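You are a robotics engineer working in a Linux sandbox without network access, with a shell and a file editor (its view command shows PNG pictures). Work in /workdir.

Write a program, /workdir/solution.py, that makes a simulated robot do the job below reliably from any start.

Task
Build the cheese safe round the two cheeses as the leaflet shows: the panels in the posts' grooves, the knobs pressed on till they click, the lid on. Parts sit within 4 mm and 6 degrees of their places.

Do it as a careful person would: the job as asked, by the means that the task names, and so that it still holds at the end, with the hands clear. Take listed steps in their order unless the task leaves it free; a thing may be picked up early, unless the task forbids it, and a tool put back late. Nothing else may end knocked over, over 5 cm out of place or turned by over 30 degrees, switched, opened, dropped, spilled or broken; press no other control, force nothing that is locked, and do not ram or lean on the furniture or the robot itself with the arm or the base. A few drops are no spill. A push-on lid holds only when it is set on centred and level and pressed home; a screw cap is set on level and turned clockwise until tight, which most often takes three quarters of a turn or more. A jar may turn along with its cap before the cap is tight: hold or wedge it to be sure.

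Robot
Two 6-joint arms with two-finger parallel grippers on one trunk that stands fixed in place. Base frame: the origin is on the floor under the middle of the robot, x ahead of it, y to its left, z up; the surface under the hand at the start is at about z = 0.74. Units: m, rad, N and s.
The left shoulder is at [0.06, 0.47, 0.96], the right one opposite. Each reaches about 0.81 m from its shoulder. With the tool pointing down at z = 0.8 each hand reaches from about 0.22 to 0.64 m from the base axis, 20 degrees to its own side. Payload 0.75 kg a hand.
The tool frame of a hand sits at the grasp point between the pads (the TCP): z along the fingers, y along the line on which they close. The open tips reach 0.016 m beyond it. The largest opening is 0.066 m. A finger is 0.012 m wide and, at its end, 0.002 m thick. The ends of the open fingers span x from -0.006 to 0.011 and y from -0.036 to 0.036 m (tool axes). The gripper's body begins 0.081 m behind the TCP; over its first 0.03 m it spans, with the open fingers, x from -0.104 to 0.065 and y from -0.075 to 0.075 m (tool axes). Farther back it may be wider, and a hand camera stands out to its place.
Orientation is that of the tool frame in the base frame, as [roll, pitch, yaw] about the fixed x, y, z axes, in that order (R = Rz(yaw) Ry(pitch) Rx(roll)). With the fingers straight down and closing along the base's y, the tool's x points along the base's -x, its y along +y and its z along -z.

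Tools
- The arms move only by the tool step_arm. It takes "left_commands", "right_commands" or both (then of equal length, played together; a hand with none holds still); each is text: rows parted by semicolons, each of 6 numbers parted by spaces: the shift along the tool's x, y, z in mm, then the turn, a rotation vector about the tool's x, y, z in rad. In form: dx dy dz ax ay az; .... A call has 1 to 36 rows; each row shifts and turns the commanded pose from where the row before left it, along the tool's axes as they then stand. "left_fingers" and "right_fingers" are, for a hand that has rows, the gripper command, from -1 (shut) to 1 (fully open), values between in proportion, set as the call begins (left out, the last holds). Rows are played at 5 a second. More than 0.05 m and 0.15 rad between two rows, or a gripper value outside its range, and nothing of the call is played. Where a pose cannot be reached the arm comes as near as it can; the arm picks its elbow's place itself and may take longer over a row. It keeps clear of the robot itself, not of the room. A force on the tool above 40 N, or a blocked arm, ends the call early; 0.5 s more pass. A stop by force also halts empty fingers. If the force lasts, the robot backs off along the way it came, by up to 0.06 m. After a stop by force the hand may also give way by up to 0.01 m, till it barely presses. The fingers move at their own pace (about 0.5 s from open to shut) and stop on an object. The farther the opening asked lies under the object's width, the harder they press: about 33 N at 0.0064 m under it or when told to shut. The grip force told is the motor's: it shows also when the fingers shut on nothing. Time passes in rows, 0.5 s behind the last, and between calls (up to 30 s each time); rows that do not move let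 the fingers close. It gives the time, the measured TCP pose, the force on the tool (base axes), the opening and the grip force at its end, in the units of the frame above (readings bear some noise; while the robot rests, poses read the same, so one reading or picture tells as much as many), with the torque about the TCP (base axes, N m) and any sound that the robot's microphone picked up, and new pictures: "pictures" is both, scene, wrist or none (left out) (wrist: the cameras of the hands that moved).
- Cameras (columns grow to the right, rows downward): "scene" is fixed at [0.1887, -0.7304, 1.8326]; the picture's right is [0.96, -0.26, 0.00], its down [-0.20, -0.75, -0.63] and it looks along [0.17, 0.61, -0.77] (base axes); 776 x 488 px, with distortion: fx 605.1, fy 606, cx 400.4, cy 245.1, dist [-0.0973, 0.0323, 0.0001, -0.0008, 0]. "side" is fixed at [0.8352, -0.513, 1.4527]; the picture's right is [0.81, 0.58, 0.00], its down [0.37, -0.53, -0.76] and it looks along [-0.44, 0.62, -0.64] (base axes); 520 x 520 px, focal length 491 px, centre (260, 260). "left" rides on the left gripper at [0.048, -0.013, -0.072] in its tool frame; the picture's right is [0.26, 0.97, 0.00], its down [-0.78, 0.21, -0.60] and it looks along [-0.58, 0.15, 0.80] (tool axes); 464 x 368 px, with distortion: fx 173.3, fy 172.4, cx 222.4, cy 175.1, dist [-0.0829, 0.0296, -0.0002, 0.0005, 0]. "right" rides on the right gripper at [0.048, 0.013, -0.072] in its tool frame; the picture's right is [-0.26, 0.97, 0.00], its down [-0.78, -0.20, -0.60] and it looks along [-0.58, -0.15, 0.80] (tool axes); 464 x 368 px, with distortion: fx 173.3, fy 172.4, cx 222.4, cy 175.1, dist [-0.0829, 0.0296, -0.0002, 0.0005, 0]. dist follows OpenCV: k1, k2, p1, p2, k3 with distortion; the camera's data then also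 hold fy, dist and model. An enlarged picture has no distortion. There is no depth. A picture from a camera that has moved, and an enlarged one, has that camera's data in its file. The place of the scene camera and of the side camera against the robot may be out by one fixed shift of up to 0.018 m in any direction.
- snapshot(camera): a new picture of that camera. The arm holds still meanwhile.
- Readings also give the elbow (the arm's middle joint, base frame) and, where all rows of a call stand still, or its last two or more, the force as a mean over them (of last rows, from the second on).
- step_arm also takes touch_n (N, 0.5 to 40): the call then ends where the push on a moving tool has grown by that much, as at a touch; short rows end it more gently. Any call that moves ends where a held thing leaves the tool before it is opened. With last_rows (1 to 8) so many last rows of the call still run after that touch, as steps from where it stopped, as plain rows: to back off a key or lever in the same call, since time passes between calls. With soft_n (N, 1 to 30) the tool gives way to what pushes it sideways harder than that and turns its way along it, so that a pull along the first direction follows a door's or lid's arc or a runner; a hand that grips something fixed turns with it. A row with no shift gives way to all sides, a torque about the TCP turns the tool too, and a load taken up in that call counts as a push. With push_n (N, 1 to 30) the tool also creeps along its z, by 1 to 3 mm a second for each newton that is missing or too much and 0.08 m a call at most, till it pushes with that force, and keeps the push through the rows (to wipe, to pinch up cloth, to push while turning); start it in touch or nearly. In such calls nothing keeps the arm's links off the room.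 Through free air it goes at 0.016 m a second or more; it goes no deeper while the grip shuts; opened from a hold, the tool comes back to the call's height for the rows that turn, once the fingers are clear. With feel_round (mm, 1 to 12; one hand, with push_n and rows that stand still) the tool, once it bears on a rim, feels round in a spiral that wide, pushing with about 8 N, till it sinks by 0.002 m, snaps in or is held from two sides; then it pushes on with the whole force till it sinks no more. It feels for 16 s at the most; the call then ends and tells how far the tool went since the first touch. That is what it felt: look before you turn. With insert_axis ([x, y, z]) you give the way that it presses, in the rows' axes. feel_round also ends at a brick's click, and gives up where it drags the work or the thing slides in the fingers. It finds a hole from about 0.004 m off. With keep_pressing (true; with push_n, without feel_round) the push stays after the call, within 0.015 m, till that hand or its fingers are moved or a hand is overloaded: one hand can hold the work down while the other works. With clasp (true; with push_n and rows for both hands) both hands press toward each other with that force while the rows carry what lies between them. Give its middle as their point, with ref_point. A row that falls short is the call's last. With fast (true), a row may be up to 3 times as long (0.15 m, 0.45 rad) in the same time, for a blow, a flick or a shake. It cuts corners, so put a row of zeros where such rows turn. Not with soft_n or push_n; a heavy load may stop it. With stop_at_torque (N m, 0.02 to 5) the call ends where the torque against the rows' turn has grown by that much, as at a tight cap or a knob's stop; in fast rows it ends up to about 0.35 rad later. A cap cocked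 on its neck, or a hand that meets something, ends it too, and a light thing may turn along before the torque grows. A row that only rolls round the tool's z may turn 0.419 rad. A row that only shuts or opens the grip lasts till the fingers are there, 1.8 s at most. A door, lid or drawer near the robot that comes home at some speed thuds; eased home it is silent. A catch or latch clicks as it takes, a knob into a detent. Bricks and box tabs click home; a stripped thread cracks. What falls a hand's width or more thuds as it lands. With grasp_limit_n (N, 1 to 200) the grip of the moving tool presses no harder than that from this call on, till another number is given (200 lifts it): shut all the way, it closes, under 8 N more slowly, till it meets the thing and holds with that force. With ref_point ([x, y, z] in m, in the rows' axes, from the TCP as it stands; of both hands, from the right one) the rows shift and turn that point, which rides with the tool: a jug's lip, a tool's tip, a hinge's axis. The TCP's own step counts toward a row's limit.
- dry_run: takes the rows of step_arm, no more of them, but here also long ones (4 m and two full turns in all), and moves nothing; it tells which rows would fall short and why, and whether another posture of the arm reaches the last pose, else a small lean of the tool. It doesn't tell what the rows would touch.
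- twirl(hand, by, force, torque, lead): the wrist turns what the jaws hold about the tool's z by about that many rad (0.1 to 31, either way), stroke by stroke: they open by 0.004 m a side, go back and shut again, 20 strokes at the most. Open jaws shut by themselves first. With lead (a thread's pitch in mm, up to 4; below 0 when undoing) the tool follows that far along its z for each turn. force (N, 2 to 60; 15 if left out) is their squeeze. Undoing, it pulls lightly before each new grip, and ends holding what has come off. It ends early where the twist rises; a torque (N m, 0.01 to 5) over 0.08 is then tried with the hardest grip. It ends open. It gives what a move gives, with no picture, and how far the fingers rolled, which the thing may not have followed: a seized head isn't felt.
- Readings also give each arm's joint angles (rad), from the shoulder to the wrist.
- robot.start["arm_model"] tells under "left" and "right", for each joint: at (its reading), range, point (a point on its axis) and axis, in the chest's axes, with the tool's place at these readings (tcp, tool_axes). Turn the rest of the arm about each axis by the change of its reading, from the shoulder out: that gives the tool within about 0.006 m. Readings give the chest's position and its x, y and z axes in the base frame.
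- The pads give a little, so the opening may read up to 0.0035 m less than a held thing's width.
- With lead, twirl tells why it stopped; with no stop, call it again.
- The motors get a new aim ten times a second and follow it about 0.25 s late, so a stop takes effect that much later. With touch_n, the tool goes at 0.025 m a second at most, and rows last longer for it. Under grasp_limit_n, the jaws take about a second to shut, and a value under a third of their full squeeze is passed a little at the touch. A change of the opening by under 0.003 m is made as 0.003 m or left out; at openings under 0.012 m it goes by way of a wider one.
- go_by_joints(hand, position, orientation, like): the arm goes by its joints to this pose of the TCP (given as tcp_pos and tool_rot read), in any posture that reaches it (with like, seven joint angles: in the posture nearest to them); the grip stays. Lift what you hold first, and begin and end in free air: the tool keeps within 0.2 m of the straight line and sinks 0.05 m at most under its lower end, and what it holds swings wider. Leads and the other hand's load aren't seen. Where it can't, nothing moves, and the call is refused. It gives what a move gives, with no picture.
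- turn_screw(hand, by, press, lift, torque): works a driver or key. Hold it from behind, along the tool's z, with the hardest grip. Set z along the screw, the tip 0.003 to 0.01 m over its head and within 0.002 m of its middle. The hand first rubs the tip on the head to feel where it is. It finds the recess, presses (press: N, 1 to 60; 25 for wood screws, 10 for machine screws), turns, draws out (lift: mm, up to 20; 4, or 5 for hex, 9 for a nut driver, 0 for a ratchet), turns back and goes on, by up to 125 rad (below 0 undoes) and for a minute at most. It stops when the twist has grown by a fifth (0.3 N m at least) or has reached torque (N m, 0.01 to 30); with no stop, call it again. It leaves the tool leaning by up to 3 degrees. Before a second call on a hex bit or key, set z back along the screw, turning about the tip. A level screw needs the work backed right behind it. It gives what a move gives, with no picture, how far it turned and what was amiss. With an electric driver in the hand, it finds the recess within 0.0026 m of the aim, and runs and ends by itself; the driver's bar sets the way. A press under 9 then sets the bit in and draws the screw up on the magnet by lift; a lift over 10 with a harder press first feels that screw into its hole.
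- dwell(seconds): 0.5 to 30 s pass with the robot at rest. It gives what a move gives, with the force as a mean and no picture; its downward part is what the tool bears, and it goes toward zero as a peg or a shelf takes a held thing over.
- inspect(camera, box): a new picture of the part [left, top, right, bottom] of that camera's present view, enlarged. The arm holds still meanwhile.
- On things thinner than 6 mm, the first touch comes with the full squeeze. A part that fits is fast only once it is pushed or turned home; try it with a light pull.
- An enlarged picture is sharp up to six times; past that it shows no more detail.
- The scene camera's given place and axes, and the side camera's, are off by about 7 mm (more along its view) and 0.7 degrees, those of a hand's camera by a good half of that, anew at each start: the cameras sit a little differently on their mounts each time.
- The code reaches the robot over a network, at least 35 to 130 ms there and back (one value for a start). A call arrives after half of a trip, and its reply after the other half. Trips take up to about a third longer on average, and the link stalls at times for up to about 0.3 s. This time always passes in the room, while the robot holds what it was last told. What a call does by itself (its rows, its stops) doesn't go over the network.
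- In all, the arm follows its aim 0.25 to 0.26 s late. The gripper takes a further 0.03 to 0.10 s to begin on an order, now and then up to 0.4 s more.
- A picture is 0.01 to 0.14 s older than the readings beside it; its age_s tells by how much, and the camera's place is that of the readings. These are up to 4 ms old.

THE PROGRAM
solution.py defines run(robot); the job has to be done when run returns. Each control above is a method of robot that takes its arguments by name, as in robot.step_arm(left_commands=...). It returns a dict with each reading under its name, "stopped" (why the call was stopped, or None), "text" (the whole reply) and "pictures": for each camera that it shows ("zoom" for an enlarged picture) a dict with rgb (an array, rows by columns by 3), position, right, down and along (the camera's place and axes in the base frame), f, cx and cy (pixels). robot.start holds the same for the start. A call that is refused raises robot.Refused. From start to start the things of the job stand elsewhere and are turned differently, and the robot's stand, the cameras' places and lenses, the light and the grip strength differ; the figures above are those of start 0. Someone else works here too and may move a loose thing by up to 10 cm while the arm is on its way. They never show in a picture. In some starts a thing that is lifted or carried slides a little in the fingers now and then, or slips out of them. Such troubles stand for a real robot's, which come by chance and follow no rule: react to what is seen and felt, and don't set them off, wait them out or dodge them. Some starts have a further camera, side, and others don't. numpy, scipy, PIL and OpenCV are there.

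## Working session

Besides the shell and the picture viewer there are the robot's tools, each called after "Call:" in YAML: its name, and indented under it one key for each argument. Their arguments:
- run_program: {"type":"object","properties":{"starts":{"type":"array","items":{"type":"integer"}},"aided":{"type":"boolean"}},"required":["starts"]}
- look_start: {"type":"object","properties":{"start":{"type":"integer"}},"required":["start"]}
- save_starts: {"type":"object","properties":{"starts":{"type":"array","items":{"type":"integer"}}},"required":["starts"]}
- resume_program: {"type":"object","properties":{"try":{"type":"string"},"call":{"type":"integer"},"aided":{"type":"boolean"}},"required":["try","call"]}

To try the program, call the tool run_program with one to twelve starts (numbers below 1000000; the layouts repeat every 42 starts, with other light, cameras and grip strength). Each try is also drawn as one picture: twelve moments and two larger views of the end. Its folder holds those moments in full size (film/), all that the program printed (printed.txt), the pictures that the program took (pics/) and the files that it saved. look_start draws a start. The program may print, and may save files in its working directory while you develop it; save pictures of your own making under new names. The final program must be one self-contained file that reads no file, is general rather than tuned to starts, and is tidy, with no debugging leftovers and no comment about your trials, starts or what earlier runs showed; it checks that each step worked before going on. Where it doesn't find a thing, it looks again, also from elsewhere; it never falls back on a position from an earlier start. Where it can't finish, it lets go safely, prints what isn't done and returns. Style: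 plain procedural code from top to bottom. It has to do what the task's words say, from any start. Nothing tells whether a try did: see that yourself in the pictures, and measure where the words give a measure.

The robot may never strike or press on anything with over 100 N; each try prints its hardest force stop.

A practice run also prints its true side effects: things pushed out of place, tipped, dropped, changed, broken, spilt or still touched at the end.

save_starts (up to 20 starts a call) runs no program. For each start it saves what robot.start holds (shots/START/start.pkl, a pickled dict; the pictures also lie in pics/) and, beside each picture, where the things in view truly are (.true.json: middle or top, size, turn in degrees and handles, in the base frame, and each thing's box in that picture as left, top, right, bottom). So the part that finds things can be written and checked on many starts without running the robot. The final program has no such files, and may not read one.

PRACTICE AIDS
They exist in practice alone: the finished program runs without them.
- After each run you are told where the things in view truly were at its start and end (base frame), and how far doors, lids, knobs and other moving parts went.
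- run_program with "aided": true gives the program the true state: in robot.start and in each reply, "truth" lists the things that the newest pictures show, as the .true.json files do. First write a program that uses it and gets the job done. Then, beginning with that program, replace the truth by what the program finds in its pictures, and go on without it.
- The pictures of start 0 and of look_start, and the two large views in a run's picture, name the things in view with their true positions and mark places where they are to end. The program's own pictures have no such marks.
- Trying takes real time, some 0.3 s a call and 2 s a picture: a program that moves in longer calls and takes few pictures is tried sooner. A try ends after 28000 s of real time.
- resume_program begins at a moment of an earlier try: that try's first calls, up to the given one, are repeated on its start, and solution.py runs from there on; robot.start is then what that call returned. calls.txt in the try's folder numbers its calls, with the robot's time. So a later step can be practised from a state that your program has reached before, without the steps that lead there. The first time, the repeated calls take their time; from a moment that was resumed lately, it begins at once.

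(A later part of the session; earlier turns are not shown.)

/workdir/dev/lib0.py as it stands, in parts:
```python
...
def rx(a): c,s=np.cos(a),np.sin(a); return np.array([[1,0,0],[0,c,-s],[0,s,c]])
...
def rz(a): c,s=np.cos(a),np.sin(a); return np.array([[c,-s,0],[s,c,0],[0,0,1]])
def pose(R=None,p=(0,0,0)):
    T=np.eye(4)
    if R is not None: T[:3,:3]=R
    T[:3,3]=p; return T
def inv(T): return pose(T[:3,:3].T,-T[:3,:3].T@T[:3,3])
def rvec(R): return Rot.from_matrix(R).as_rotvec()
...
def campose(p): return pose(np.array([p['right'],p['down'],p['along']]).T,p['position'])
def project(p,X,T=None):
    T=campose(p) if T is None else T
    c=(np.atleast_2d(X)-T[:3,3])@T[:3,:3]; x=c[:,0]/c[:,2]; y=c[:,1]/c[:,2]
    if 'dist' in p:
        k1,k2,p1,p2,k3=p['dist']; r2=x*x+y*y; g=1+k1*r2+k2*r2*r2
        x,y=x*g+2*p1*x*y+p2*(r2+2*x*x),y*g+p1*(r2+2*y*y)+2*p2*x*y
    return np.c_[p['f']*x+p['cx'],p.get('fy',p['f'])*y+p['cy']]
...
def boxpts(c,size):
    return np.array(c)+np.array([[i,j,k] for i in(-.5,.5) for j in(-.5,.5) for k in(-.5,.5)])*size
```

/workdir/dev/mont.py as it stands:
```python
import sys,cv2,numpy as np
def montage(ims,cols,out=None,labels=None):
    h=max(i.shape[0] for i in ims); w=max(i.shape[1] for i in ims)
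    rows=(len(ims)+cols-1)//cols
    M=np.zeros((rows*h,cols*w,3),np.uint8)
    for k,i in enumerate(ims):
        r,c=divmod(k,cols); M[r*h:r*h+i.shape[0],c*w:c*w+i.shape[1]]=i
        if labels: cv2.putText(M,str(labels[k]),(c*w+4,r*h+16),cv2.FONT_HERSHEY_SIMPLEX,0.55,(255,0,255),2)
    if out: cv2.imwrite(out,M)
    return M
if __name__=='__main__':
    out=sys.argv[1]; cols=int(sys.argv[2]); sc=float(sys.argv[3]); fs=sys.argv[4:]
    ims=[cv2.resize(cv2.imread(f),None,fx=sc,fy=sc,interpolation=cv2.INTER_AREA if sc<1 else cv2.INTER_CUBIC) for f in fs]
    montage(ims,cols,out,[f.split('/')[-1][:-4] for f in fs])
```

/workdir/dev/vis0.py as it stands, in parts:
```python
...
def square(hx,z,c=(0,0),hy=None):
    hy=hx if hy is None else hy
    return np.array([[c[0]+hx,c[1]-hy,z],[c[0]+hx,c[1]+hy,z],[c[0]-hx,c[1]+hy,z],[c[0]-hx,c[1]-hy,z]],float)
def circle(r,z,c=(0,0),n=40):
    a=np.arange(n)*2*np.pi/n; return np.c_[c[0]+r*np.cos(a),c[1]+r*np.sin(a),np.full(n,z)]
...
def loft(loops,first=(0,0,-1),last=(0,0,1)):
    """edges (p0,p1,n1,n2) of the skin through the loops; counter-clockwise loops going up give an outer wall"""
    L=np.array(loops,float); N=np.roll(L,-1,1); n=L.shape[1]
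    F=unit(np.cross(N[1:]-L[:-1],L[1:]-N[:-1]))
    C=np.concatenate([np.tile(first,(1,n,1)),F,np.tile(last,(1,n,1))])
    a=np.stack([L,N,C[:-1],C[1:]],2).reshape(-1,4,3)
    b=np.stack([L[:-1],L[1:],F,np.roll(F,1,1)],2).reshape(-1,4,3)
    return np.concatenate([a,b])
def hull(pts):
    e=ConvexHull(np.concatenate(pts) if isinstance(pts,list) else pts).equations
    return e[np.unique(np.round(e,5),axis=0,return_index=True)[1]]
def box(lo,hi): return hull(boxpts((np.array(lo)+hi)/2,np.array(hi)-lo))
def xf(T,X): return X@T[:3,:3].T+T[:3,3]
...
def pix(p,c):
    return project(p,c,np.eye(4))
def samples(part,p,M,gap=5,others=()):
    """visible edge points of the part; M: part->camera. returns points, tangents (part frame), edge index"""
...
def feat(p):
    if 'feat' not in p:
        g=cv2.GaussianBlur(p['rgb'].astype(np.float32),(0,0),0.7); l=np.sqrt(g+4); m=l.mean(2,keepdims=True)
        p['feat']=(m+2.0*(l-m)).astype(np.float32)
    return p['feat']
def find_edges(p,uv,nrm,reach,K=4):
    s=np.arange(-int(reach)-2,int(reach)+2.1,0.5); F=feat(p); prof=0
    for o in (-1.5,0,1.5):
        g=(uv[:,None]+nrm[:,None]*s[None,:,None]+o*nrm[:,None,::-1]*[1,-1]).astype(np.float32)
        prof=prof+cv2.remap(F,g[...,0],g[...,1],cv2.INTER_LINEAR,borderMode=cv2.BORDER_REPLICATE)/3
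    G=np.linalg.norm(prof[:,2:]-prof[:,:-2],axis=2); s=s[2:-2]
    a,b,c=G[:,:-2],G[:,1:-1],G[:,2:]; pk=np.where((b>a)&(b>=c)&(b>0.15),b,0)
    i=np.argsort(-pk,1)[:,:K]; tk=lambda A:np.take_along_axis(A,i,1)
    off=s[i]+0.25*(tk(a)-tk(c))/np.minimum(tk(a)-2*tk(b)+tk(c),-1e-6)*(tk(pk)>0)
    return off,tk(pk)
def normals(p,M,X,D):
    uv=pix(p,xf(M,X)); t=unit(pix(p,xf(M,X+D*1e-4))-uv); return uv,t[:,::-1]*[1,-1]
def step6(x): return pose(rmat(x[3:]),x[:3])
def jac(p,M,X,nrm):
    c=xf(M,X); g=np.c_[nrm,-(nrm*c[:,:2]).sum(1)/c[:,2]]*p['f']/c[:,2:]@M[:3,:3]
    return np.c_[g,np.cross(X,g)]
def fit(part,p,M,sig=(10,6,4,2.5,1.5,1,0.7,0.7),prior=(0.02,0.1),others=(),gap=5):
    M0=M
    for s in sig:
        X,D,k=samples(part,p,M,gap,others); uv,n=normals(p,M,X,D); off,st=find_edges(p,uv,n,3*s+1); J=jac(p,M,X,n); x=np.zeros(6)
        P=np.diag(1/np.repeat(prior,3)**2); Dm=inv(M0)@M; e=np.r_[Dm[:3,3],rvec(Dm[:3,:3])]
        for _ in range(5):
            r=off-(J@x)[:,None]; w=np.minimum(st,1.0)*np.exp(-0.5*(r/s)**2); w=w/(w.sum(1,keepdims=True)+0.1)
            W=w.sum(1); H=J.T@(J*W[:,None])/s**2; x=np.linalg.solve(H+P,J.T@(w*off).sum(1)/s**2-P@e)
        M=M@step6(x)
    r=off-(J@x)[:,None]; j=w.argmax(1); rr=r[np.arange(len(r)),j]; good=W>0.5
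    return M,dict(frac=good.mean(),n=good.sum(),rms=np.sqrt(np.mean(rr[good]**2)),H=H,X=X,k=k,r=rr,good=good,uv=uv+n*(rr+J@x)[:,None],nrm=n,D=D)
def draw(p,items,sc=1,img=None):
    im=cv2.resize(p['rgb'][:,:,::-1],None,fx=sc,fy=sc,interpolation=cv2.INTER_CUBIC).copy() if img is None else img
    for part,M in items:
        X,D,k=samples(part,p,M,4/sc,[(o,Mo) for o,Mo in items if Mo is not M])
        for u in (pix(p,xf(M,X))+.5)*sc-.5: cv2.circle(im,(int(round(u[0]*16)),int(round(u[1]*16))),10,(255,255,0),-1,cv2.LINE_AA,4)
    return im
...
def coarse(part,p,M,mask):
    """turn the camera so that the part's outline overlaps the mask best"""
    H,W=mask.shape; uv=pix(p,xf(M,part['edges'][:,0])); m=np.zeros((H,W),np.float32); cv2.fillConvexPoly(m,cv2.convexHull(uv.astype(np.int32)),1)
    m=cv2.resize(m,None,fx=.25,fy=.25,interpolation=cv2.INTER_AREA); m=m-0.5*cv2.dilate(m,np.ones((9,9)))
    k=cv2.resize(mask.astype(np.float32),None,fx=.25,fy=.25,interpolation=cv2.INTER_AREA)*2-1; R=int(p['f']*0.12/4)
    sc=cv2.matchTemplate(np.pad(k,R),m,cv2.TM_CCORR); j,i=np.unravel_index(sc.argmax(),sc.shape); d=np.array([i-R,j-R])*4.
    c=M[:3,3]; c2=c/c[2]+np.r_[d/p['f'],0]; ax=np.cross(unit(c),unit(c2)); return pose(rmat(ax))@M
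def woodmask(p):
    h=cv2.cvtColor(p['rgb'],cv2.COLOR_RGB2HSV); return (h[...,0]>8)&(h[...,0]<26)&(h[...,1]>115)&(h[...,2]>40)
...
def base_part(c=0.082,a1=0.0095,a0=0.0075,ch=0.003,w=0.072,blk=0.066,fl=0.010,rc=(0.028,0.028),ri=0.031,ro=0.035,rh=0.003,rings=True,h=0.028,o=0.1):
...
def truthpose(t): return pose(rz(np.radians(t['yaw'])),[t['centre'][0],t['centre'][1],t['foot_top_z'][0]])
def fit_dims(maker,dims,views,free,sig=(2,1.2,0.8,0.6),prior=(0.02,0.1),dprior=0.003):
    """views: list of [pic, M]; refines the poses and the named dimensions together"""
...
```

View /workdir/dev/m1.png

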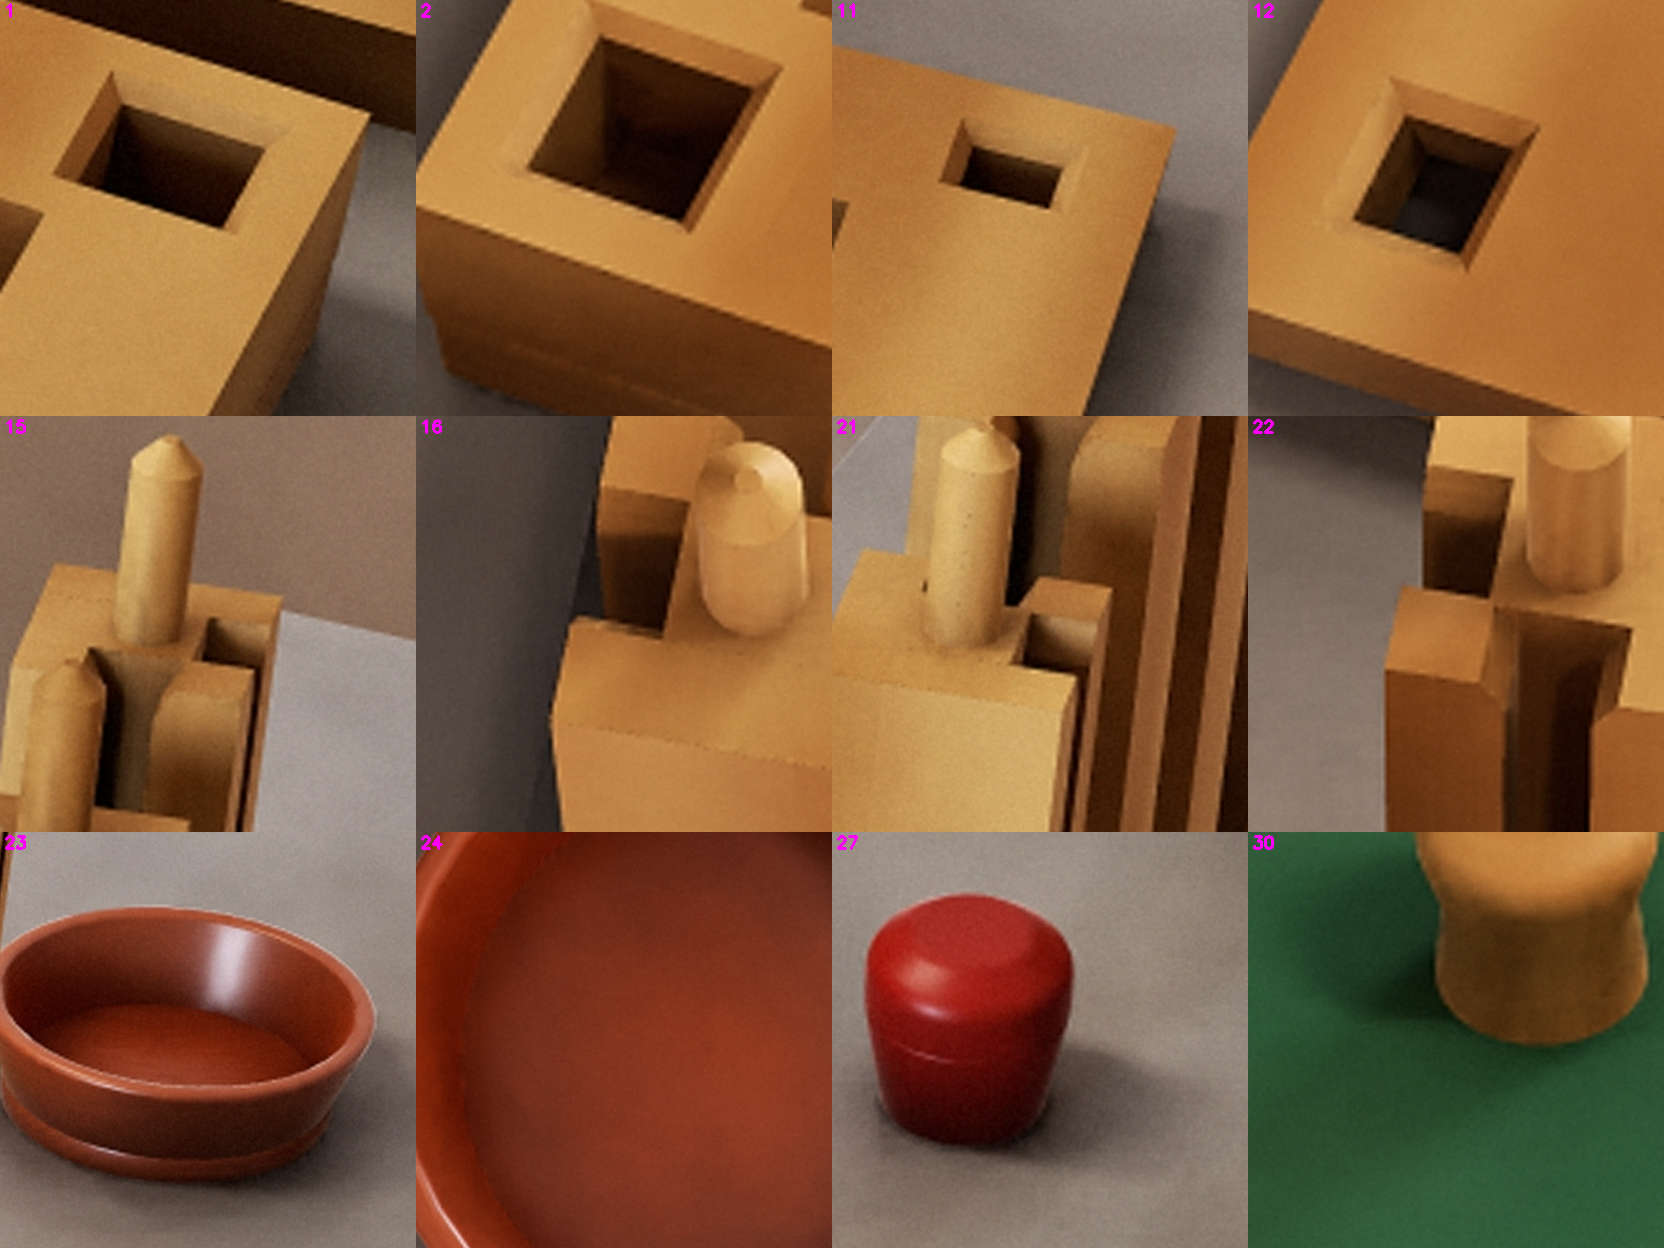

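```bash
cd /workdir/dev; cat > parts0.py <<'EOF'
from vis0 import *
def lathe(prof,n=40,c=(0,0),last=(0,0,1)): return loft([circle(r,z,c,n) for r,z in prof],last=last)
def lsolid(prof,c=(0,0)): return hull([circle(r,z,c,12) for r,z in prof])
def base_m(): return base_part(c=.085,a1=.009,w=.0765,blk=.0695,fl=.010,rc=(.0295,.0295),ri=.033,ro=.0366,rh=.0036)
def socket_m(a1=.0095,a0=.0075,ch=.003,c=.085):
    P=base_m(); E=[loft([square(.1,0),square(.1,.028)])]; inner=lambda z:np.array([rz(k*np.pi/2)@v for k in range(4) for v in ([.0765,-.0695,z],[.0765,.0695,z],[.0695,.0695,z])])
    E.append(loft([inner(.028),inner(.01)],(0,0,1),(0,0,1))); S=[box([-.1,-.1,0],[.1,.1,.01])]
    for k in range(4):
        q=rz(k*np.pi/2)@[c,c,0]; E.append(loft([square(a1,.028,q),square(a0,.028-ch,q),square(a0,.022,q)],(0,0,1),(0,0,1))[:8])
        for j in range(4): S.append(hull(xf(pose(rz(j*np.pi/2),q),np.array([[x,y,z] for y in(-.015,.015) for x,z in((a1,.028),(a0,.028-ch),(a0,0),(.015,0),(.015,.028))]))))
    return dict(edges=np.concatenate(E),solids=S)
def frame_m(w=.070,h=.012,c=.085,a1=.007,a0=.0047,ch=.003):
    E=[loft([square(.1,0),square(.1,h)]),loft([square(w,h),square(w,0)],(0,0,1),(0,0,-1))]; S=[]
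    for k in range(4):
        q=rz(k*np.pi/2)@[c,c,0]; E.append(loft([square(a1,h,q),square(a0,h-ch,q),square(a0,0,q)],(0,0,1),(0,0,-1))[:8])
        S.append(hull(xf(pose(rz(k*np.pi/2)),boxpts([(w+.1)/2,0,h/2],np.array([.1-w,2*w,h])))))
        for j in range(4): S.append(hull(xf(pose(rz(j*np.pi/2),q),np.array([[x,y,z] for y in(-.015,.015) for x,z in((a1,h),(a0,h-ch),(a0,0),(.015,0),(.015,h))]))))
    return dict(edges=np.concatenate(E),solids=S)
def post_m(hb=.116,t=.007,tl=.016,pr=.004,pl=.024,cl=.004,tr=.001,g=.00375,gf=.0055,fh=.005,gb=.006,o=.013):
    lp=lambda g,z:np.array([[x,y,z] for x,y in((o,-o),(o,-g),(gb,-g),(gb,g),(o,g),(o,o),(g,o),(g,gb),(-g,gb),(-g,o),(-o,o),(-o,-o))])
    peg=[(pr,hb),(pr,hb+pl-cl),(tr,hb+pl)]
    E=[loft([lp(g,0),lp(g,hb-fh),lp(gf,hb)]),loft([square(t,-tl),square(t,0)]),lathe(peg,24)]
    S=[box([-o,-o,0],[gb,-gf,hb]),box([-o,-o,0],[-gf,o,hb]),box([-o,-o,0],[gb,gb,hb]),lsolid(peg)]
    for sx,sy in((1,1),(1,-1),(-1,1)):
        S.append(hull(np.array([[sx*x,sy*y,z] for q,z in((g,0),(g,hb-fh),(gf,hb)) for x in(q,o) for y in(q,o)])))
    return dict(edges=np.concatenate(E),solids=S)
def lid_m(o=.0735,p=.0685,p0=.066,hc=.003,hp=.008,h=.014,r0=.010,r1=.0095,r2=.012,z1=.024,z2=.031,r3=.009,z3=.036):
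    kn=[(r0,h),(r1,z1),(r2,z2),(r3,z3),(.002,.037)]
    return dict(edges=np.concatenate([loft([square(p0,0),square(p,hc),square(p,hp)]),loft([square(o,hp),square(o,h)]),lathe(kn,24)]),solids=[box([-o,-o,hp],[o,o,h]),hull([square(p0,0),square(p,hc),square(p,hp)]),lsolid(kn[1:]),lsolid(kn[:2])])
def knob_m(r0=.0085,r1=.011,z1=.016,r2=.0098,z2=.020,r3=.006,z3=.022):
    pr=[(r0,0),(r1,z1),(r2,z2),(r3,z3)]; return dict(edges=lathe(pr),solids=[lsolid(pr)])
def cheese_m(r0=.022,r1=.0245,z1=.005,z2=.038,r2=.0243,r3=.0228,z3=.0425,r4=.019,z4=.044):
    pr=[(r0,0),(r1,z1),(r2,z2),(r3,z3),(r4,z4)]; return dict(edges=lathe(pr),solids=[lsolid(pr)])
def saucer_m(r0=.031,r1=.0355,z1=.019,ri=.032,z2=.0205,rf=.028,zf=.005):
    pr=[(r0,0),(r0,.003),(r1,z1),((r1+ri)/2,z2+.0005),(ri,z1),(rf,zf)]
    S=[hull(np.array([[r*np.cos(a),r*np.sin(a),z] for r,z in pr+[(rf,0)] for a in(k*np.pi/8,(k+1)*np.pi/8)])) for k in range(16)]+[lsolid([(r0,0),(r0,zf)])]
    return dict(edges=lathe(pr),solids=S)
def panel_m(a=.0785,t=.003,h=.115,b=.012,bt=.012,cx=.003,cz=.003,bx=.003,bz=.003):
    R=pose(rx(np.pi/2)); out=lambda y:np.array([[x,z,y] for x,z in((a-bx,0),(a,bz),(a,h-cz),(a-cx,h),(cx-a,h),(-a,h-cz),(-a,bz),(bx-a,0))])
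    inn=lambda y:square(a-b,y,(0,h/2),h/2-bt); E=np.concatenate([loft([out(-t),out(t)]),loft([inn(t),inn(0),inn(-t)],(0,0,1),(0,0,-1))[[0,1,2,3,8,9,10,11]]])@R[:3,:3].T
    return dict(edges=E,solids=[hull(xf(R,np.r_[out(-t),out(t)]))])
def slab_m(a,b,h): return dict(edges=loft([square(a,0,hy=b),square(a,h,hy=b)]),solids=[box([-a,-b,0],[a,b,h])])
def fitcam(items,C,sig=(8,5,3,2,1.2,.8,.6),prior=(0.02,0.02)):
    """items: (pic, part, world pose); refines the common camera pose"""
    x0=C
    for s in sig:
        P=np.diag(1/np.repeat(prior,3)**2); D=inv(C)@x0; H=P.copy(); g=P@np.r_[D[:3,3],rvec(D[:3,:3])]*-1*-1; 
        for p,part,T in items:
            M=inv(C)@T; X,Dd,k=samples(part,p,M); uv,n=normals(p,M,X,Dd); k_=max(1,p['f']/1200); off,st=find_edges(p,uv,n,3*s*k_+1)
            w=np.minimum(st,1)*np.exp(-.5*(off/s/k_)**2); w/=w.sum(1,keepdims=True)+.1; J=-jac(p,np.eye(4),xf(M,X),n)
            H+=J.T@(J*w.sum(1)[:,None])/(s*k_)**2; g+=J.T@(w*off).sum(1)/(s*k_)**2
        C=C@step6(np.linalg.solve(H,g))
    return C
import inspect as _i
def defaults(f): return {k:v.default for k,v in _i.signature(f).parameters.items()}
EOF
cat > t7.py <<'EOF'
from parts0 import *
import json
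from mont import montage
def load(run,s):
    L=pickle.load(open(f'/workdir/runs/{run}/log.pkl','rb')); tr=json.load(open(f'/workdir/shots/{s}/pics/000_scene.true.json'))['things']
    get=lambda n:[truthpose(t) for t in tr if n in t['name']]; cams={}
    for c in ('scene','side'):
        it=[(e['pic'],frame_m(),get('frame')[0]) for e in L if e['cam']==c and e['tag']=='frame']; p,part,T=it[0]
        M=coarse(part,p,inv(campose(p))@T,woodmask(p)); C=T@inv(M)
        C=fitcam(it,C,sig=(10,8,5,5,3,3,2,2,1,1))
        it+=[(e['pic'],base_m(),get('base')[0]) for e in L if e['cam']==c and e['tag'] in('base','socket')]
        cams[c]=fitcam(it,C,sig=(8,8,5,5,3,3,2,2,1,1)); print(c,np.round((cams[c]-campose(p))[:3,3]*1000,1))
    return L,get,cams
if __name__=='__main__':
    R=[load('007_start4',4),load('005_start2',2)]; ims=[]
    def views(tags,name,mk,k=lambda i:0,pre=np.eye(4),sig=(10,8,6,4,3,2),prior=(.004,.01)):
        V=[]
        for L,get,cams in R:
            for i,e in enumerate(L):
                if e['tag'] in tags and e['cam'] in cams:
                    M,inf=fit(mk(),e['pic'],inv(cams[e['cam']])@get(name)[k(i) if L is R[0][0] or name!='cheese' else -1]@pre,sig=sig,prior=prior)
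                    if inf['frac']>.5: V.append([e['pic'],M])
        print(name,len(V)); return V
    def go(V,mk,free,n=2):
        D=fit_dims(mk,defaults(mk),V,free,sig=(2.5,2,1.5,1,1,.8,.8),prior=(.001,.004))
        for p,M in V[:n]:
            im=draw(p,[(mk(**D),M)],1.5); u=(pix(p,xf(M,mk(**D)['edges'][:,0])).mean(0)*1.5).astype(int); H,W=im.shape[:2]; u=np.clip(u,220,[W-220,H-220]); ims.append(im[u[1]-220:u[1]+220,u[0]-220:u[0]+220])
    go(views(['socket'],'base',socket_m),socket_m,['a1','a0','ch','c'],0)
    go(views(['frame','fhole'],'frame',frame_m),frame_m,['w','h','c','a1','a0','ch'],0)
    go(views(['saucer'],'saucer',saucer_m),saucer_m,['r0','r1','z1','ri','rf','zf'])
    go(views(['cheese'],'cheese',cheese_m),cheese_m,['r0','r1','r2','z2','r3','z3'])
    go(views(['knob'],'knob',knob_m),knob_m,['r0','r1','z1','r2','z2'])
    go(views(['lid'],'lid',lid_m),lid_m,['o','hp','h','r0','r1','r2','z2','r3'],4)
    montage(ims,4,'/workdir/dev/m1.png')
EOF
python3 t7.py 2>&1 | sed 's/np.float64//g'
```

```text
Traceback (most recent call last):
  File "/workdir/dev/t7.py", line 15, in <module>
    R=[load('007_start4',4),load('005_start2',2)]; ims=[]
       ~~~~^^^^^^^^^^^^^^^^
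  File "/workdir/dev/t7.py", line 12, in load
    cams[c]=fitcam(it,C,sig=(8,8,5,5,3,3,2,2,1,1)); print(c,np.round((cams[c]-campose(p))[:3,3]*1000,1))
            ~~~~~~^^^^^^^^^^^^^^^^^^^^^^^^^^^^^^^^
  File "/workdir/dev/parts0.py", line 49, in fitcam
    M=inv(C)@T; X,Dd,k=samples(part,p,M); uv,n=normals(p,M,X,Dd); k_=max(1,p['f']/1200); off,st=find_edges(p,uv,n,3*s*k_+1)
                                                                                                ~~~~~~~~~~^^^^^^^^^^^^^^^^^
  File "/workdir/dev/vis0.py", line 57, in find_edges
    prof=prof+cv2.remap(F,g[...,0],g[...,1],cv2.INTER_LINEAR,borderMode=cv2.BORDER_REPLICATE)/3
              ~~~~~~~~~^^^^^^^^^^^^^^^^^^^^^^^^^^^^^^^^^^^^^^^^^^^^^^^^^^^^^^^^^^^^^^^^^^^^^^
cv2.error: OpenCV(4.12.0) /io/opencv/modules/imgproc/src/imgwarp.cpp:1703: error: (-215:Assertion failed) !_map1.empty() in function 'remap'
```

View /workdir/dev/m1.png

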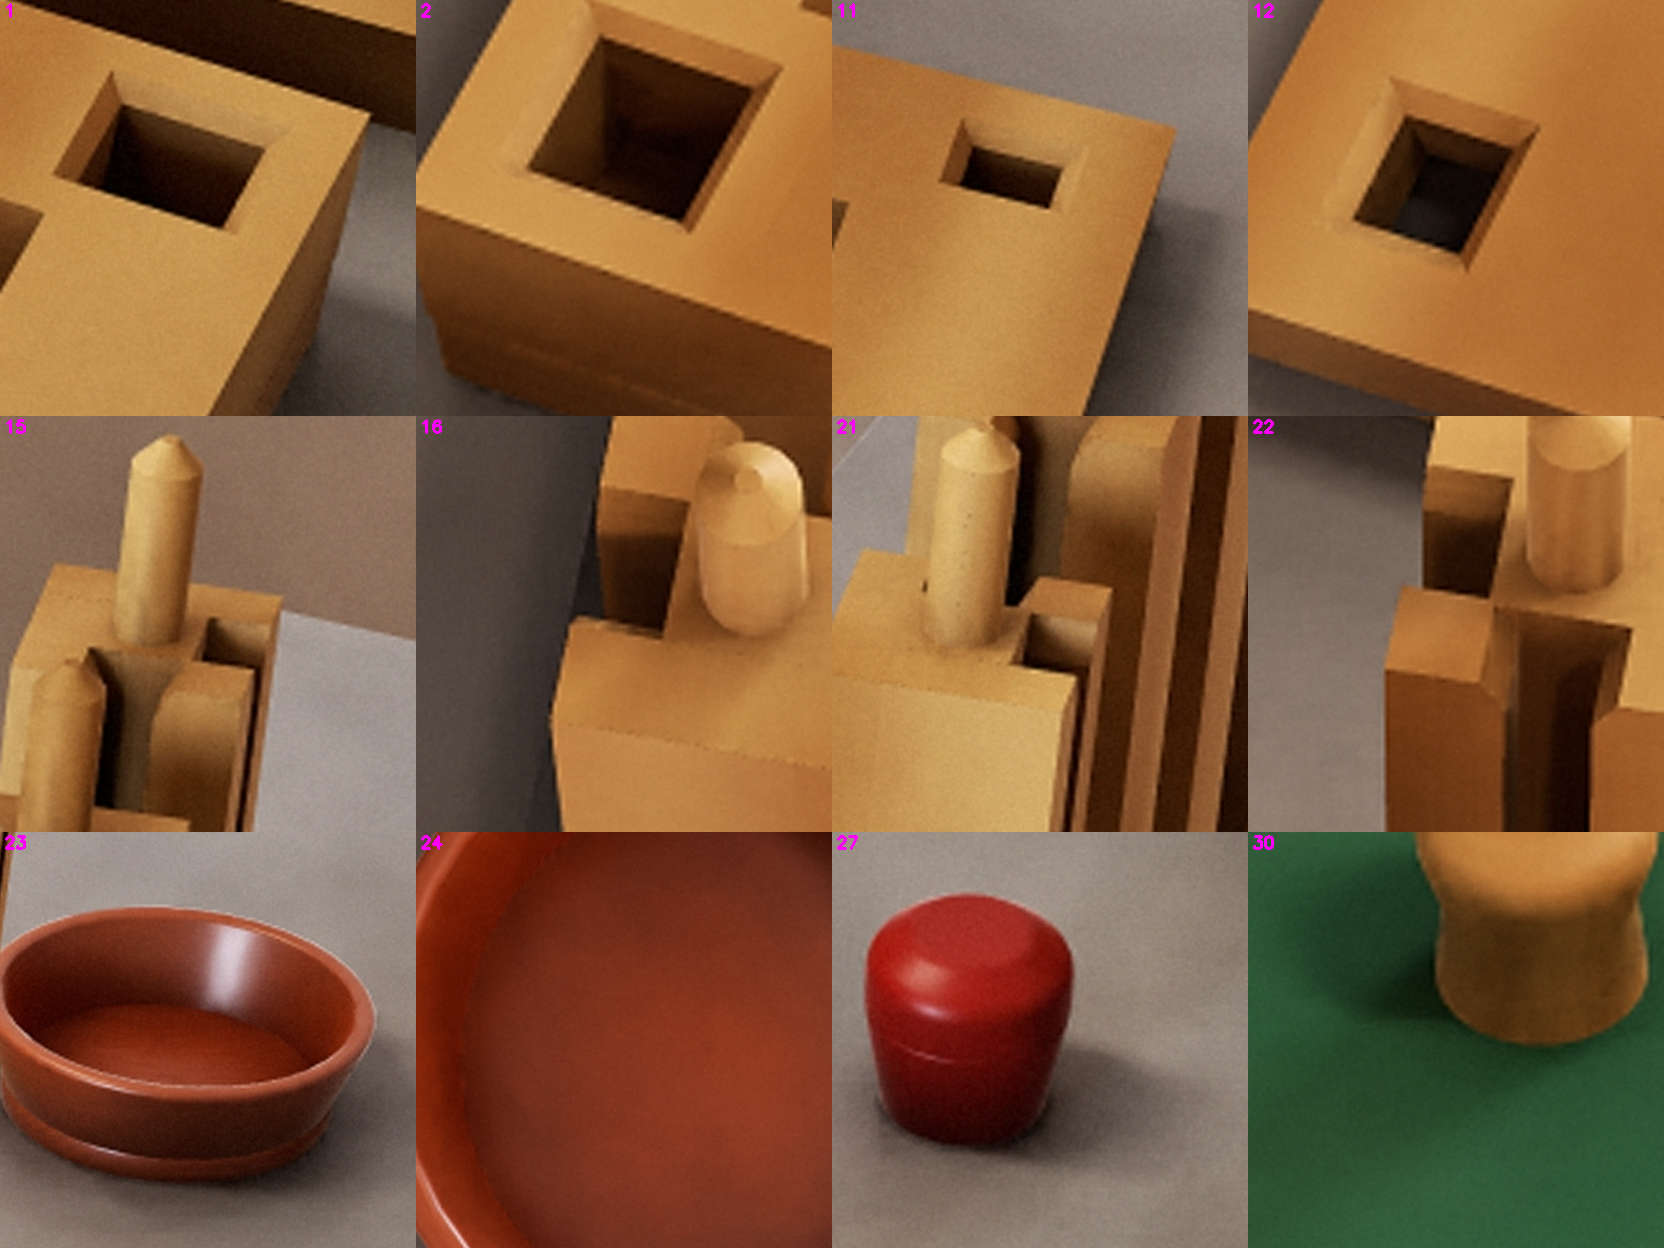

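```bash
cd /workdir/dev; python3 - <<'EOF'
s=open('vis0.py').read()
s=s.replace("    s=np.arange(-int(reach)-2,int(reach)+2.1,0.5); F=feat(p); prof=0\n","    s=np.arange(-int(reach)-2,int(reach)+2.1,0.5); F=feat(p); prof=0\n    if not len(uv): return np.zeros((0,K)),np.zeros((0,K))\n")
s=s.replace("frac=good.mean()","frac=good.sum()/max(len(good),1)").replace("rms=np.sqrt(np.mean(rr[good]**2))","rms=np.sqrt(np.sum(rr[good]**2)/max(good.sum(),1))")
open('vis0.py','w').write(s)
s=open('t7.py').read()
a=s.index("        it=[(e['pic'],frame_m()"); b=s.index("    return L,get,cams")
s=s[:a]+'''        p=pickle.load(open(f'/workdir/shots/{s}/start.pkl','rb'))['pictures'][c]
        it=[(p,m,T) for m,T in ((frame_m(),get('frame')[0]),(base_m(),get('base')[0]),(lid_m(),get('lid')[0]))]; best=None
        for dx in (-.015,0,.015):
            for dy in (-.015,0,.015):
                C=fitcam(it,campose(p)@step6(np.r_[0,0,0,dx,dy,0]),sig=(4,3,2,2,1.2,1)); sc=sum(fit(m,p,inv(C)@T,sig=(.7,),prior=(1e-5,1e-5))[1]['n'] for p,m,T in it)
                if best is None or sc>best[0]: best=(sc,C)
        it+=[(e['pic'],m,get(n)[0]) for e in L for n,m,tg in (('base',base_m(),('base','socket')),('frame',frame_m(),('frame','fhole'))) if e['cam']==c and e['tag'] in tg]
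        cams[c]=fitcam(it,best[1],sig=(3,3,2,2,1,1)); print(c,np.round((cams[c]-campose(p))[:3,3]*1000,1))
'''+s[b:]
open('t7.py','w').write(s)
EOF
python3 t7.py 2>&1 | sed 's/np.float64//g'
```

```text
scene [11.7 -6.3  6.6]
side [ 12.3   0.3 -15.9]
scene [ -0.   -0.9 -11.6]
side [ -7.    8.3 -13.5]
base 8
[0.85 0.37] {'a1': ((9.42), 0.01), 'a0': ((7.32), 0.01), 'ch': ((2.02), 0.01), 'c': ((84.74), 0.01)}
frame 8
[0.91 0.31] {'w': ((69.94), 0.01), 'h': ((11.9), 0.02), 'c': ((85.0), 0.01), 'a1': ((6.87), 0.01), 'a0': ((4.8), 0.01), 'ch': ((2.0), 0.03)}
saucer 4
[0.82 0.76] {'r0': ((30.19), 0.03), 'r1': ((35.39), 0.02), 'z1': ((19.74), 0.02), 'ri': ((31.56), 0.02), 'rf': ((27.71), 0.02), 'zf': ((4.06), 0.04)}
cheese 2
[0.93 0.57] {'r0': ((22.1), 0.26), 'r1': ((24.87), 0.06), 'r2': ((25.01), 0.06), 'z2': ((34.84), 0.34), 'r3': ((22.38), 0.04), 'z3': ((42.0), 0.21)}
knob 3
[0.87 0.72] {'r0': ((8.15), 0.04), 'r1': ((11.0), 0.02), 'z1': ((15.23), 0.14), 'r2': ((10.19), 0.02), 'z2': ((19.93), 0.07)}
lid 4
[0.74 0.63] {'o': ((73.69), 0.04), 'hp': ((8.18), 0.06), 'h': ((14.67), 0.06), 'r0': ((9.97), 0.03), 'r1': ((9.82), 0.04), 'r2': ((12.24), 0.02), 'z2': ((31.83), 0.04), 'r3': ((9.75), 0.02)}
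```

```bash
cd /workdir/dev; cat > t8.py <<'EOF'
from t7 import *
R=[load('007_start4',4),load('005_start2',2)]; ims=[]
def crop(p,items,w=260,sc=1.5):
    im=draw(p,items,sc); part,M=items[0]; u=(pix(p,xf(M,part['edges'][:,0])).mean(0)*sc).astype(int); H,W=im.shape[:2]; u=np.clip(u,w,[W-w,H-w]); ims.append(im[u[1]-w:u[1]+w,u[0]-w:u[0]+w])
def pm(hb=.116,z0=.016,**k):
    P=post_m(hb=hb,pl=.156-z0-hb,tl=z0,**k); P['edges'][:,:2,2]+=z0
    for S in P['solids']: S[:,3]-=S[:,2]*z0
    return P
tot=np.zeros(4); V=[]
for L,get,cams in R:
    for e in L:
        if e['cam'] in cams and (e['tag']=='ptop' or e['tag']=='post' and e['r']['left_gripper_width']>.06):
            C=cams[e['cam']]; P=pm()
            for T in get('post'):
                oth=[(P,inv(C)@U) for U in get('post') if not np.allclose(U,T)]
                if len(samples(P,e['pic'],inv(C)@T,5,oth)[0])<150: continue
                res=[fit(P,e['pic'],inv(C)@T@pose(rz(k*np.pi/2)),sig=(5,4,3,2,1.2,1),prior=(.002,.01),others=oth) for k in range(4)]
                tot+=[r[1]['frac'] for r in res]; V.append((e['pic'],res,oth))
print(tot/len(V)); k=tot.argmax()
VV=[[p,res[k][0]] for p,res,oth in V if res[k][1]['frac']>.6]
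D=fit_dims(pm,dict(hb=.116,z0=.016,pr=.004,cl=.004,g=.00375,gf=.0055,fh=.005,gb=.006,o=.013),VV,['hb','z0','pr','cl','g','gf','fh','gb','o'],sig=(2,1.5,1,1,.8,.8),prior=(.001,.004))
for p,M in VV[1::max(1,len(VV)//2)][:2]: crop(p,[(pm(**D),M)])
# racks and panels
L,get,cams=R[1]
for nm,mk0,T in (('prack',dict(a=.112,b=.02,h=.021),None),('grack',dict(a=.09,b=.08,h=.02),None)):
    ps=get('post' if nm=='prack' else 'panel'); c=np.mean([U[:3,3] for U in ps],0); d=ps[-1][:3,3]-ps[0][:3,3]; print(nm,'pitch',np.linalg.norm(d)/3)
    T=pose(rz(np.arctan2(d[1],d[0])),[c[0],c[1],.74]); V=[]
    for e in L[:18]:
        if e['tag']==('post' if nm=='prack' else 'panel'):
            V.append([e['pic'],inv(cams[e['cam']])@T])
    D2=fit_dims(slab_m,mk0,V,['a','b','h'],sig=(8,8,6,6,4,4,3,2,1.5,1,1),prior=(.0003,.001))
    crop(V[0][0],[(slab_m(**D2),V[0][1])],w=260,sc=1.1)
V=[]
for e in L[:18]:
    if e['tag']=='panel':
        C=cams[e['cam']]
        for T in get('panel'):
            oth=[(panel_m(),inv(C)@U) for U in get('panel') if not np.allclose(U,T)]
            M,i=fit(panel_m(),e['pic'],inv(C)@T,sig=(3,2,1.2,1),prior=(.002,.005),others=oth); V.append([e['pic'],M,i['n']])
V=sorted(V,key=lambda v:-v[2])[:2]; D3=fit_dims(panel_m,defaults(panel_m),V,['a','t','b','bt','cx'],prior=(.0005,.002))
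for p,M,n in V: crop(p,[(panel_m(**D3),M)],sc=2.2)
montage(ims,3,'/workdir/dev/m1.png')
EOF
python3 t8.py 2>&1 | sed 's/np.float64//g'
```

```text
scene [11.7 -6.3  6.6]
side [ 12.3   0.3 -15.9]
scene [ -0.   -0.9 -11.6]
side [ -7.    8.3 -13.5]
[0.89940911 0.79718856 0.69432604 0.81477293]
[0.83 0.55] {'hb': ((116.41), 0.08), 'z0': ((16.53), 0.07), 'pr': ((4.01), 0.0), 'cl': ((2.99), 0.03), 'g': ((3.63), 0.0), 'gf': ((5.44), 0.01), 'fh': ((3.51), 0.04), 'gb': ((6.05), 0.01), 'o': ((13.02), 0.0)}
prack pitch 0.0559890862381034
[0.81 0.54] {'a': ((110.09), 0.12), 'b': ((20.36), 0.05), 'h': ((22.49), 0.17)}
grack pitch 0.042
[0.9  0.85] {'a': ((78.49), 0.05), 'b': ((82.8), 0.07), 'h': ((31.38), 0.13)}
[0.86 0.34] {'a': ((78.35), 0.15), 't': ((2.89), 0.04), 'b': ((17.56), 0.18), 'bt': ((17.69), 0.16), 'cx': ((2.52), 0.32)}
```

View /workdir/dev/m1.png

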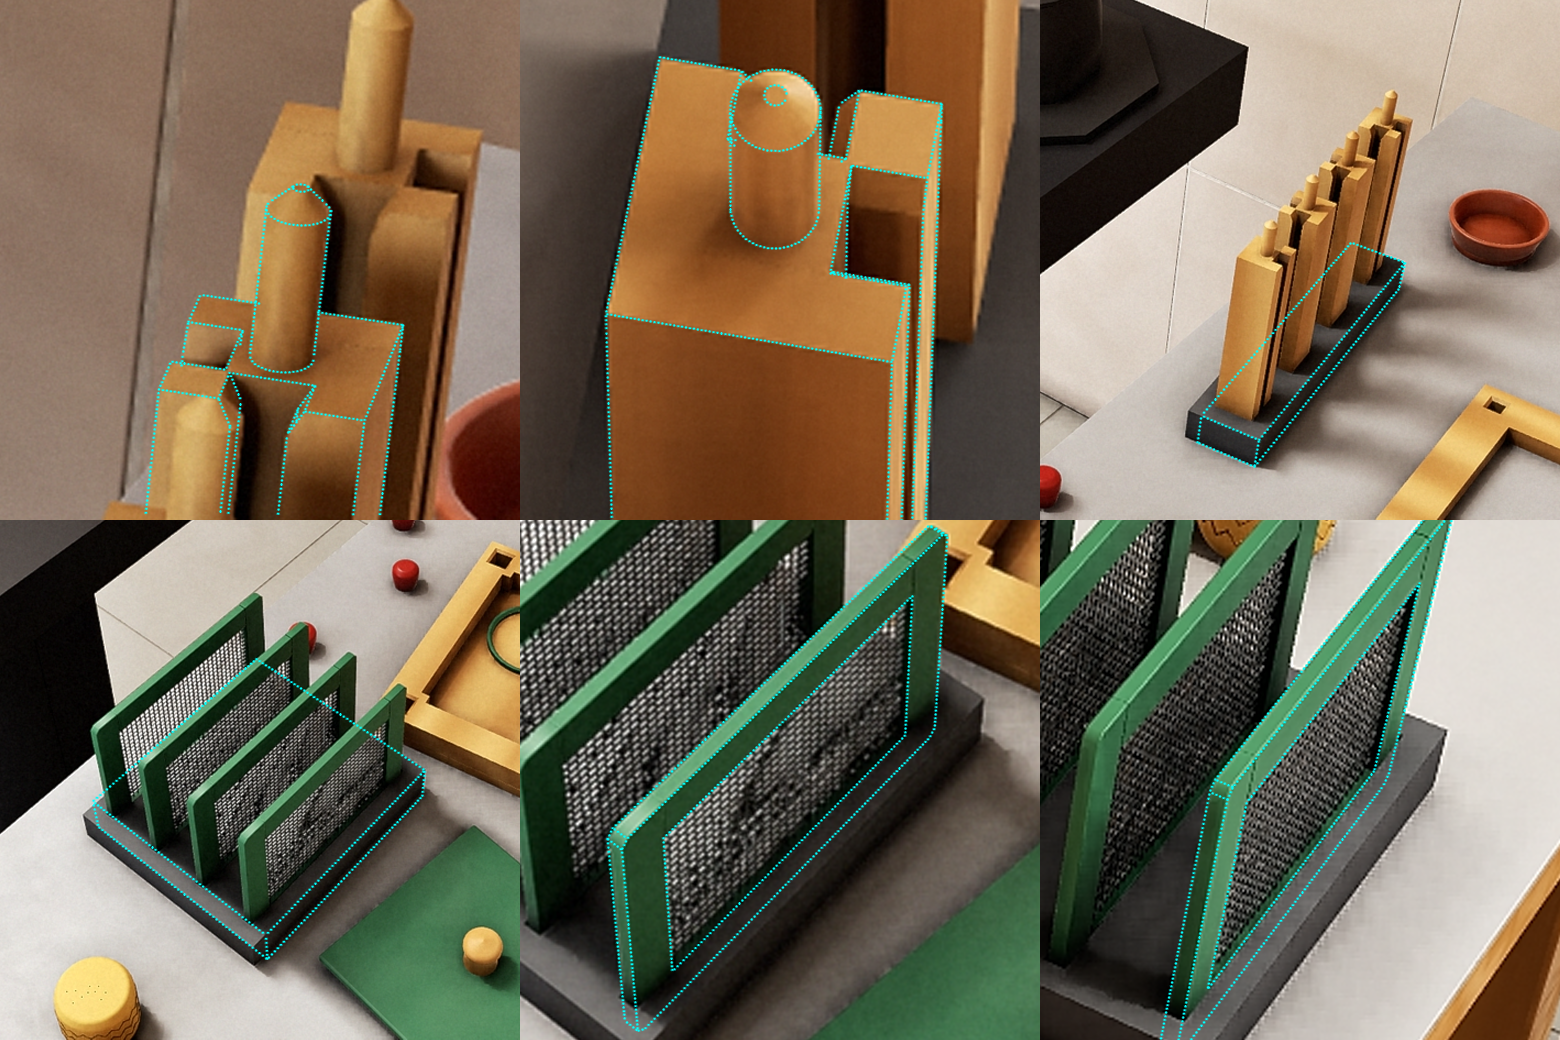

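```bash
cd /workdir
df -h /workdir | tail -1; cd dev; cat > t9.py <<'EOF'
from parts0 import *
import json
np.set_printoptions(linewidth=200,suppress=True,precision=2)
acc={}; zs=[]
for s in range(40):
    st=pickle.load(open(f'/workdir/shots/{s}/start.pkl','rb')); zs.append(st['left_tcp_pos']+st['right_tcp_pos'])
    for c in ('scene','side'):
        p=st['pictures'][c]; tr=json.load(open(f'/workdir/shots/{s}/pics/000_{c}.true.json'))['things']; im=cv2.GaussianBlur(p['rgb'].astype(np.float32),(0,0),.7)+2
        g=np.array([[x,y,.74] for x in np.arange(.3,.7,.01) for y in np.arange(-.4,.6,.01)]); uv=project(p,g).astype(int); H,W=im.shape[:2]; uv=uv[(uv[:,0]>0)&(uv[:,0]<W)&(uv[:,1]>0)&(uv[:,1]<H)]
        px=im[uv[:,1],uv[:,0]]; sat=1-px.min(1)/px.max(1); px=px[(sat<.4)&(px.max(1)>70)]; tab=np.median(px,0); acc.setdefault('tab',[]).append([*tab,tab[0]/tab[1],tab[2]/tab[1]])
        n=im/tab; a=n[...,0]-.5*(n[...,1]+n[...,2]); b=.866*(n[...,1]-n[...,2]); hue=np.degrees(np.arctan2(b,a)); S=1-n.min(2)/n.max(2); V=n.max(2)
        for t in tr:
            if 'box' not in t: continue
            x0,y0,x1,y1=np.clip(t['box'],0,[W,H,W,H]); m=np.s_[y0:y1,x0:x1]; h,s_,v=hue[m].ravel(),S[m].ravel(),V[m].ravel(); k=(s_>.3)&(v>.12)
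            if 'panel' in t['name'] or 'lid' in t['name']: k&=h>70
            if k.sum()>40: acc.setdefault(t['name'],[]).append(np.r_[np.percentile(h[k],[10,50,90]),np.percentile(s_[k],[25,50,90]),np.percentile(v[k],[10,50,90])])
for k,v in acc.items(): print(k[:14].ljust(14),*np.percentile(v,[4,50,96],axis=0))
print(np.min(zs,0),np.max(zs,0))
EOF
python3 t9.py
```

```text
/dev/vda        252G  1.9G   80G   3% /
tab            [132.69 121.28 103.28   1.04   0.84] [158.28 143.06 133.81   1.09   0.91] [188.41 175.74 163.98   1.16   0.98]
cheese safe ba [25.55 33.28 39.    0.42  0.49  0.67  0.2   0.82  1.21] [29.31 36.68 44.32  0.49  0.56  0.74  0.41  1.09  1.35] [ 31.84  41.44 136.28   0.55   0.61   0.81   0.54   1.22   1.51]
grooved corner [18.47 27.57 30.27  0.43  0.51  0.63  0.25  0.6   0.86] [26.71 32.1  36.56  0.54  0.6   0.77  0.47  0.87  1.18] [31.82 36.61 43.6   0.65  0.73  0.86  0.72  1.15  1.41]
gauze panel    [ 97.54 126.18 140.74   0.34   0.39   0.44   0.14   0.23   0.43] [128.97 141.58 148.76   0.41   0.47   0.6    0.19   0.45   0.77] [142.13 148.45 156.92   0.47   0.55   0.73   0.34   0.67   0.92]
small clay sau [ 5.28 11.2  12.73  0.49  0.6   0.79  0.18  0.45  0.62] [ 9.32 12.71 14.36  0.61  0.76  0.9   0.36  0.58  0.78] [12.61 15.11 35.66  0.71  0.83  0.92  0.55  0.79  1.21]
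small hard che [31.71 36.81 43.54  0.4   0.45  0.52  0.34  0.85  1.27] [36.59 47.51 50.89  0.5   0.54  0.68  0.76  1.32  1.42] [45.24 53.59 73.91  0.58  0.64  0.82  1.07  1.5   1.63]
top frame      [25.18 30.79 34.54  0.45  0.53  0.62  0.22  0.88  1.15] [28.45 33.45 38.18  0.5   0.58  0.7   0.47  1.08  1.27] [31.08 37.12 43.63  0.56  0.63  0.78  0.62  1.22  1.42]
green safe lid [126.17 133.99 137.4    0.37   0.4    0.44   0.22   0.43   0.51] [134.74 139.43 143.16   0.46   0.48   0.52   0.47   0.59   0.67] [141.45 144.16 148.46   0.49   0.51   0.63   0.6    0.72   0.78]
red corner kno [0.12 1.9  3.08 0.46 0.63 0.8  0.29 0.7  0.95] [1.4  2.88 3.96 0.54 0.71 0.87 0.44 0.83 1.08] [ 2.57  4.09 14.3   0.64  0.78  0.92  0.68  1.    1.19]
[ 0.27  0.08  0.98  0.26 -0.35  0.95] [ 0.46  0.33  1.08  0.49 -0.03  1.08]
```

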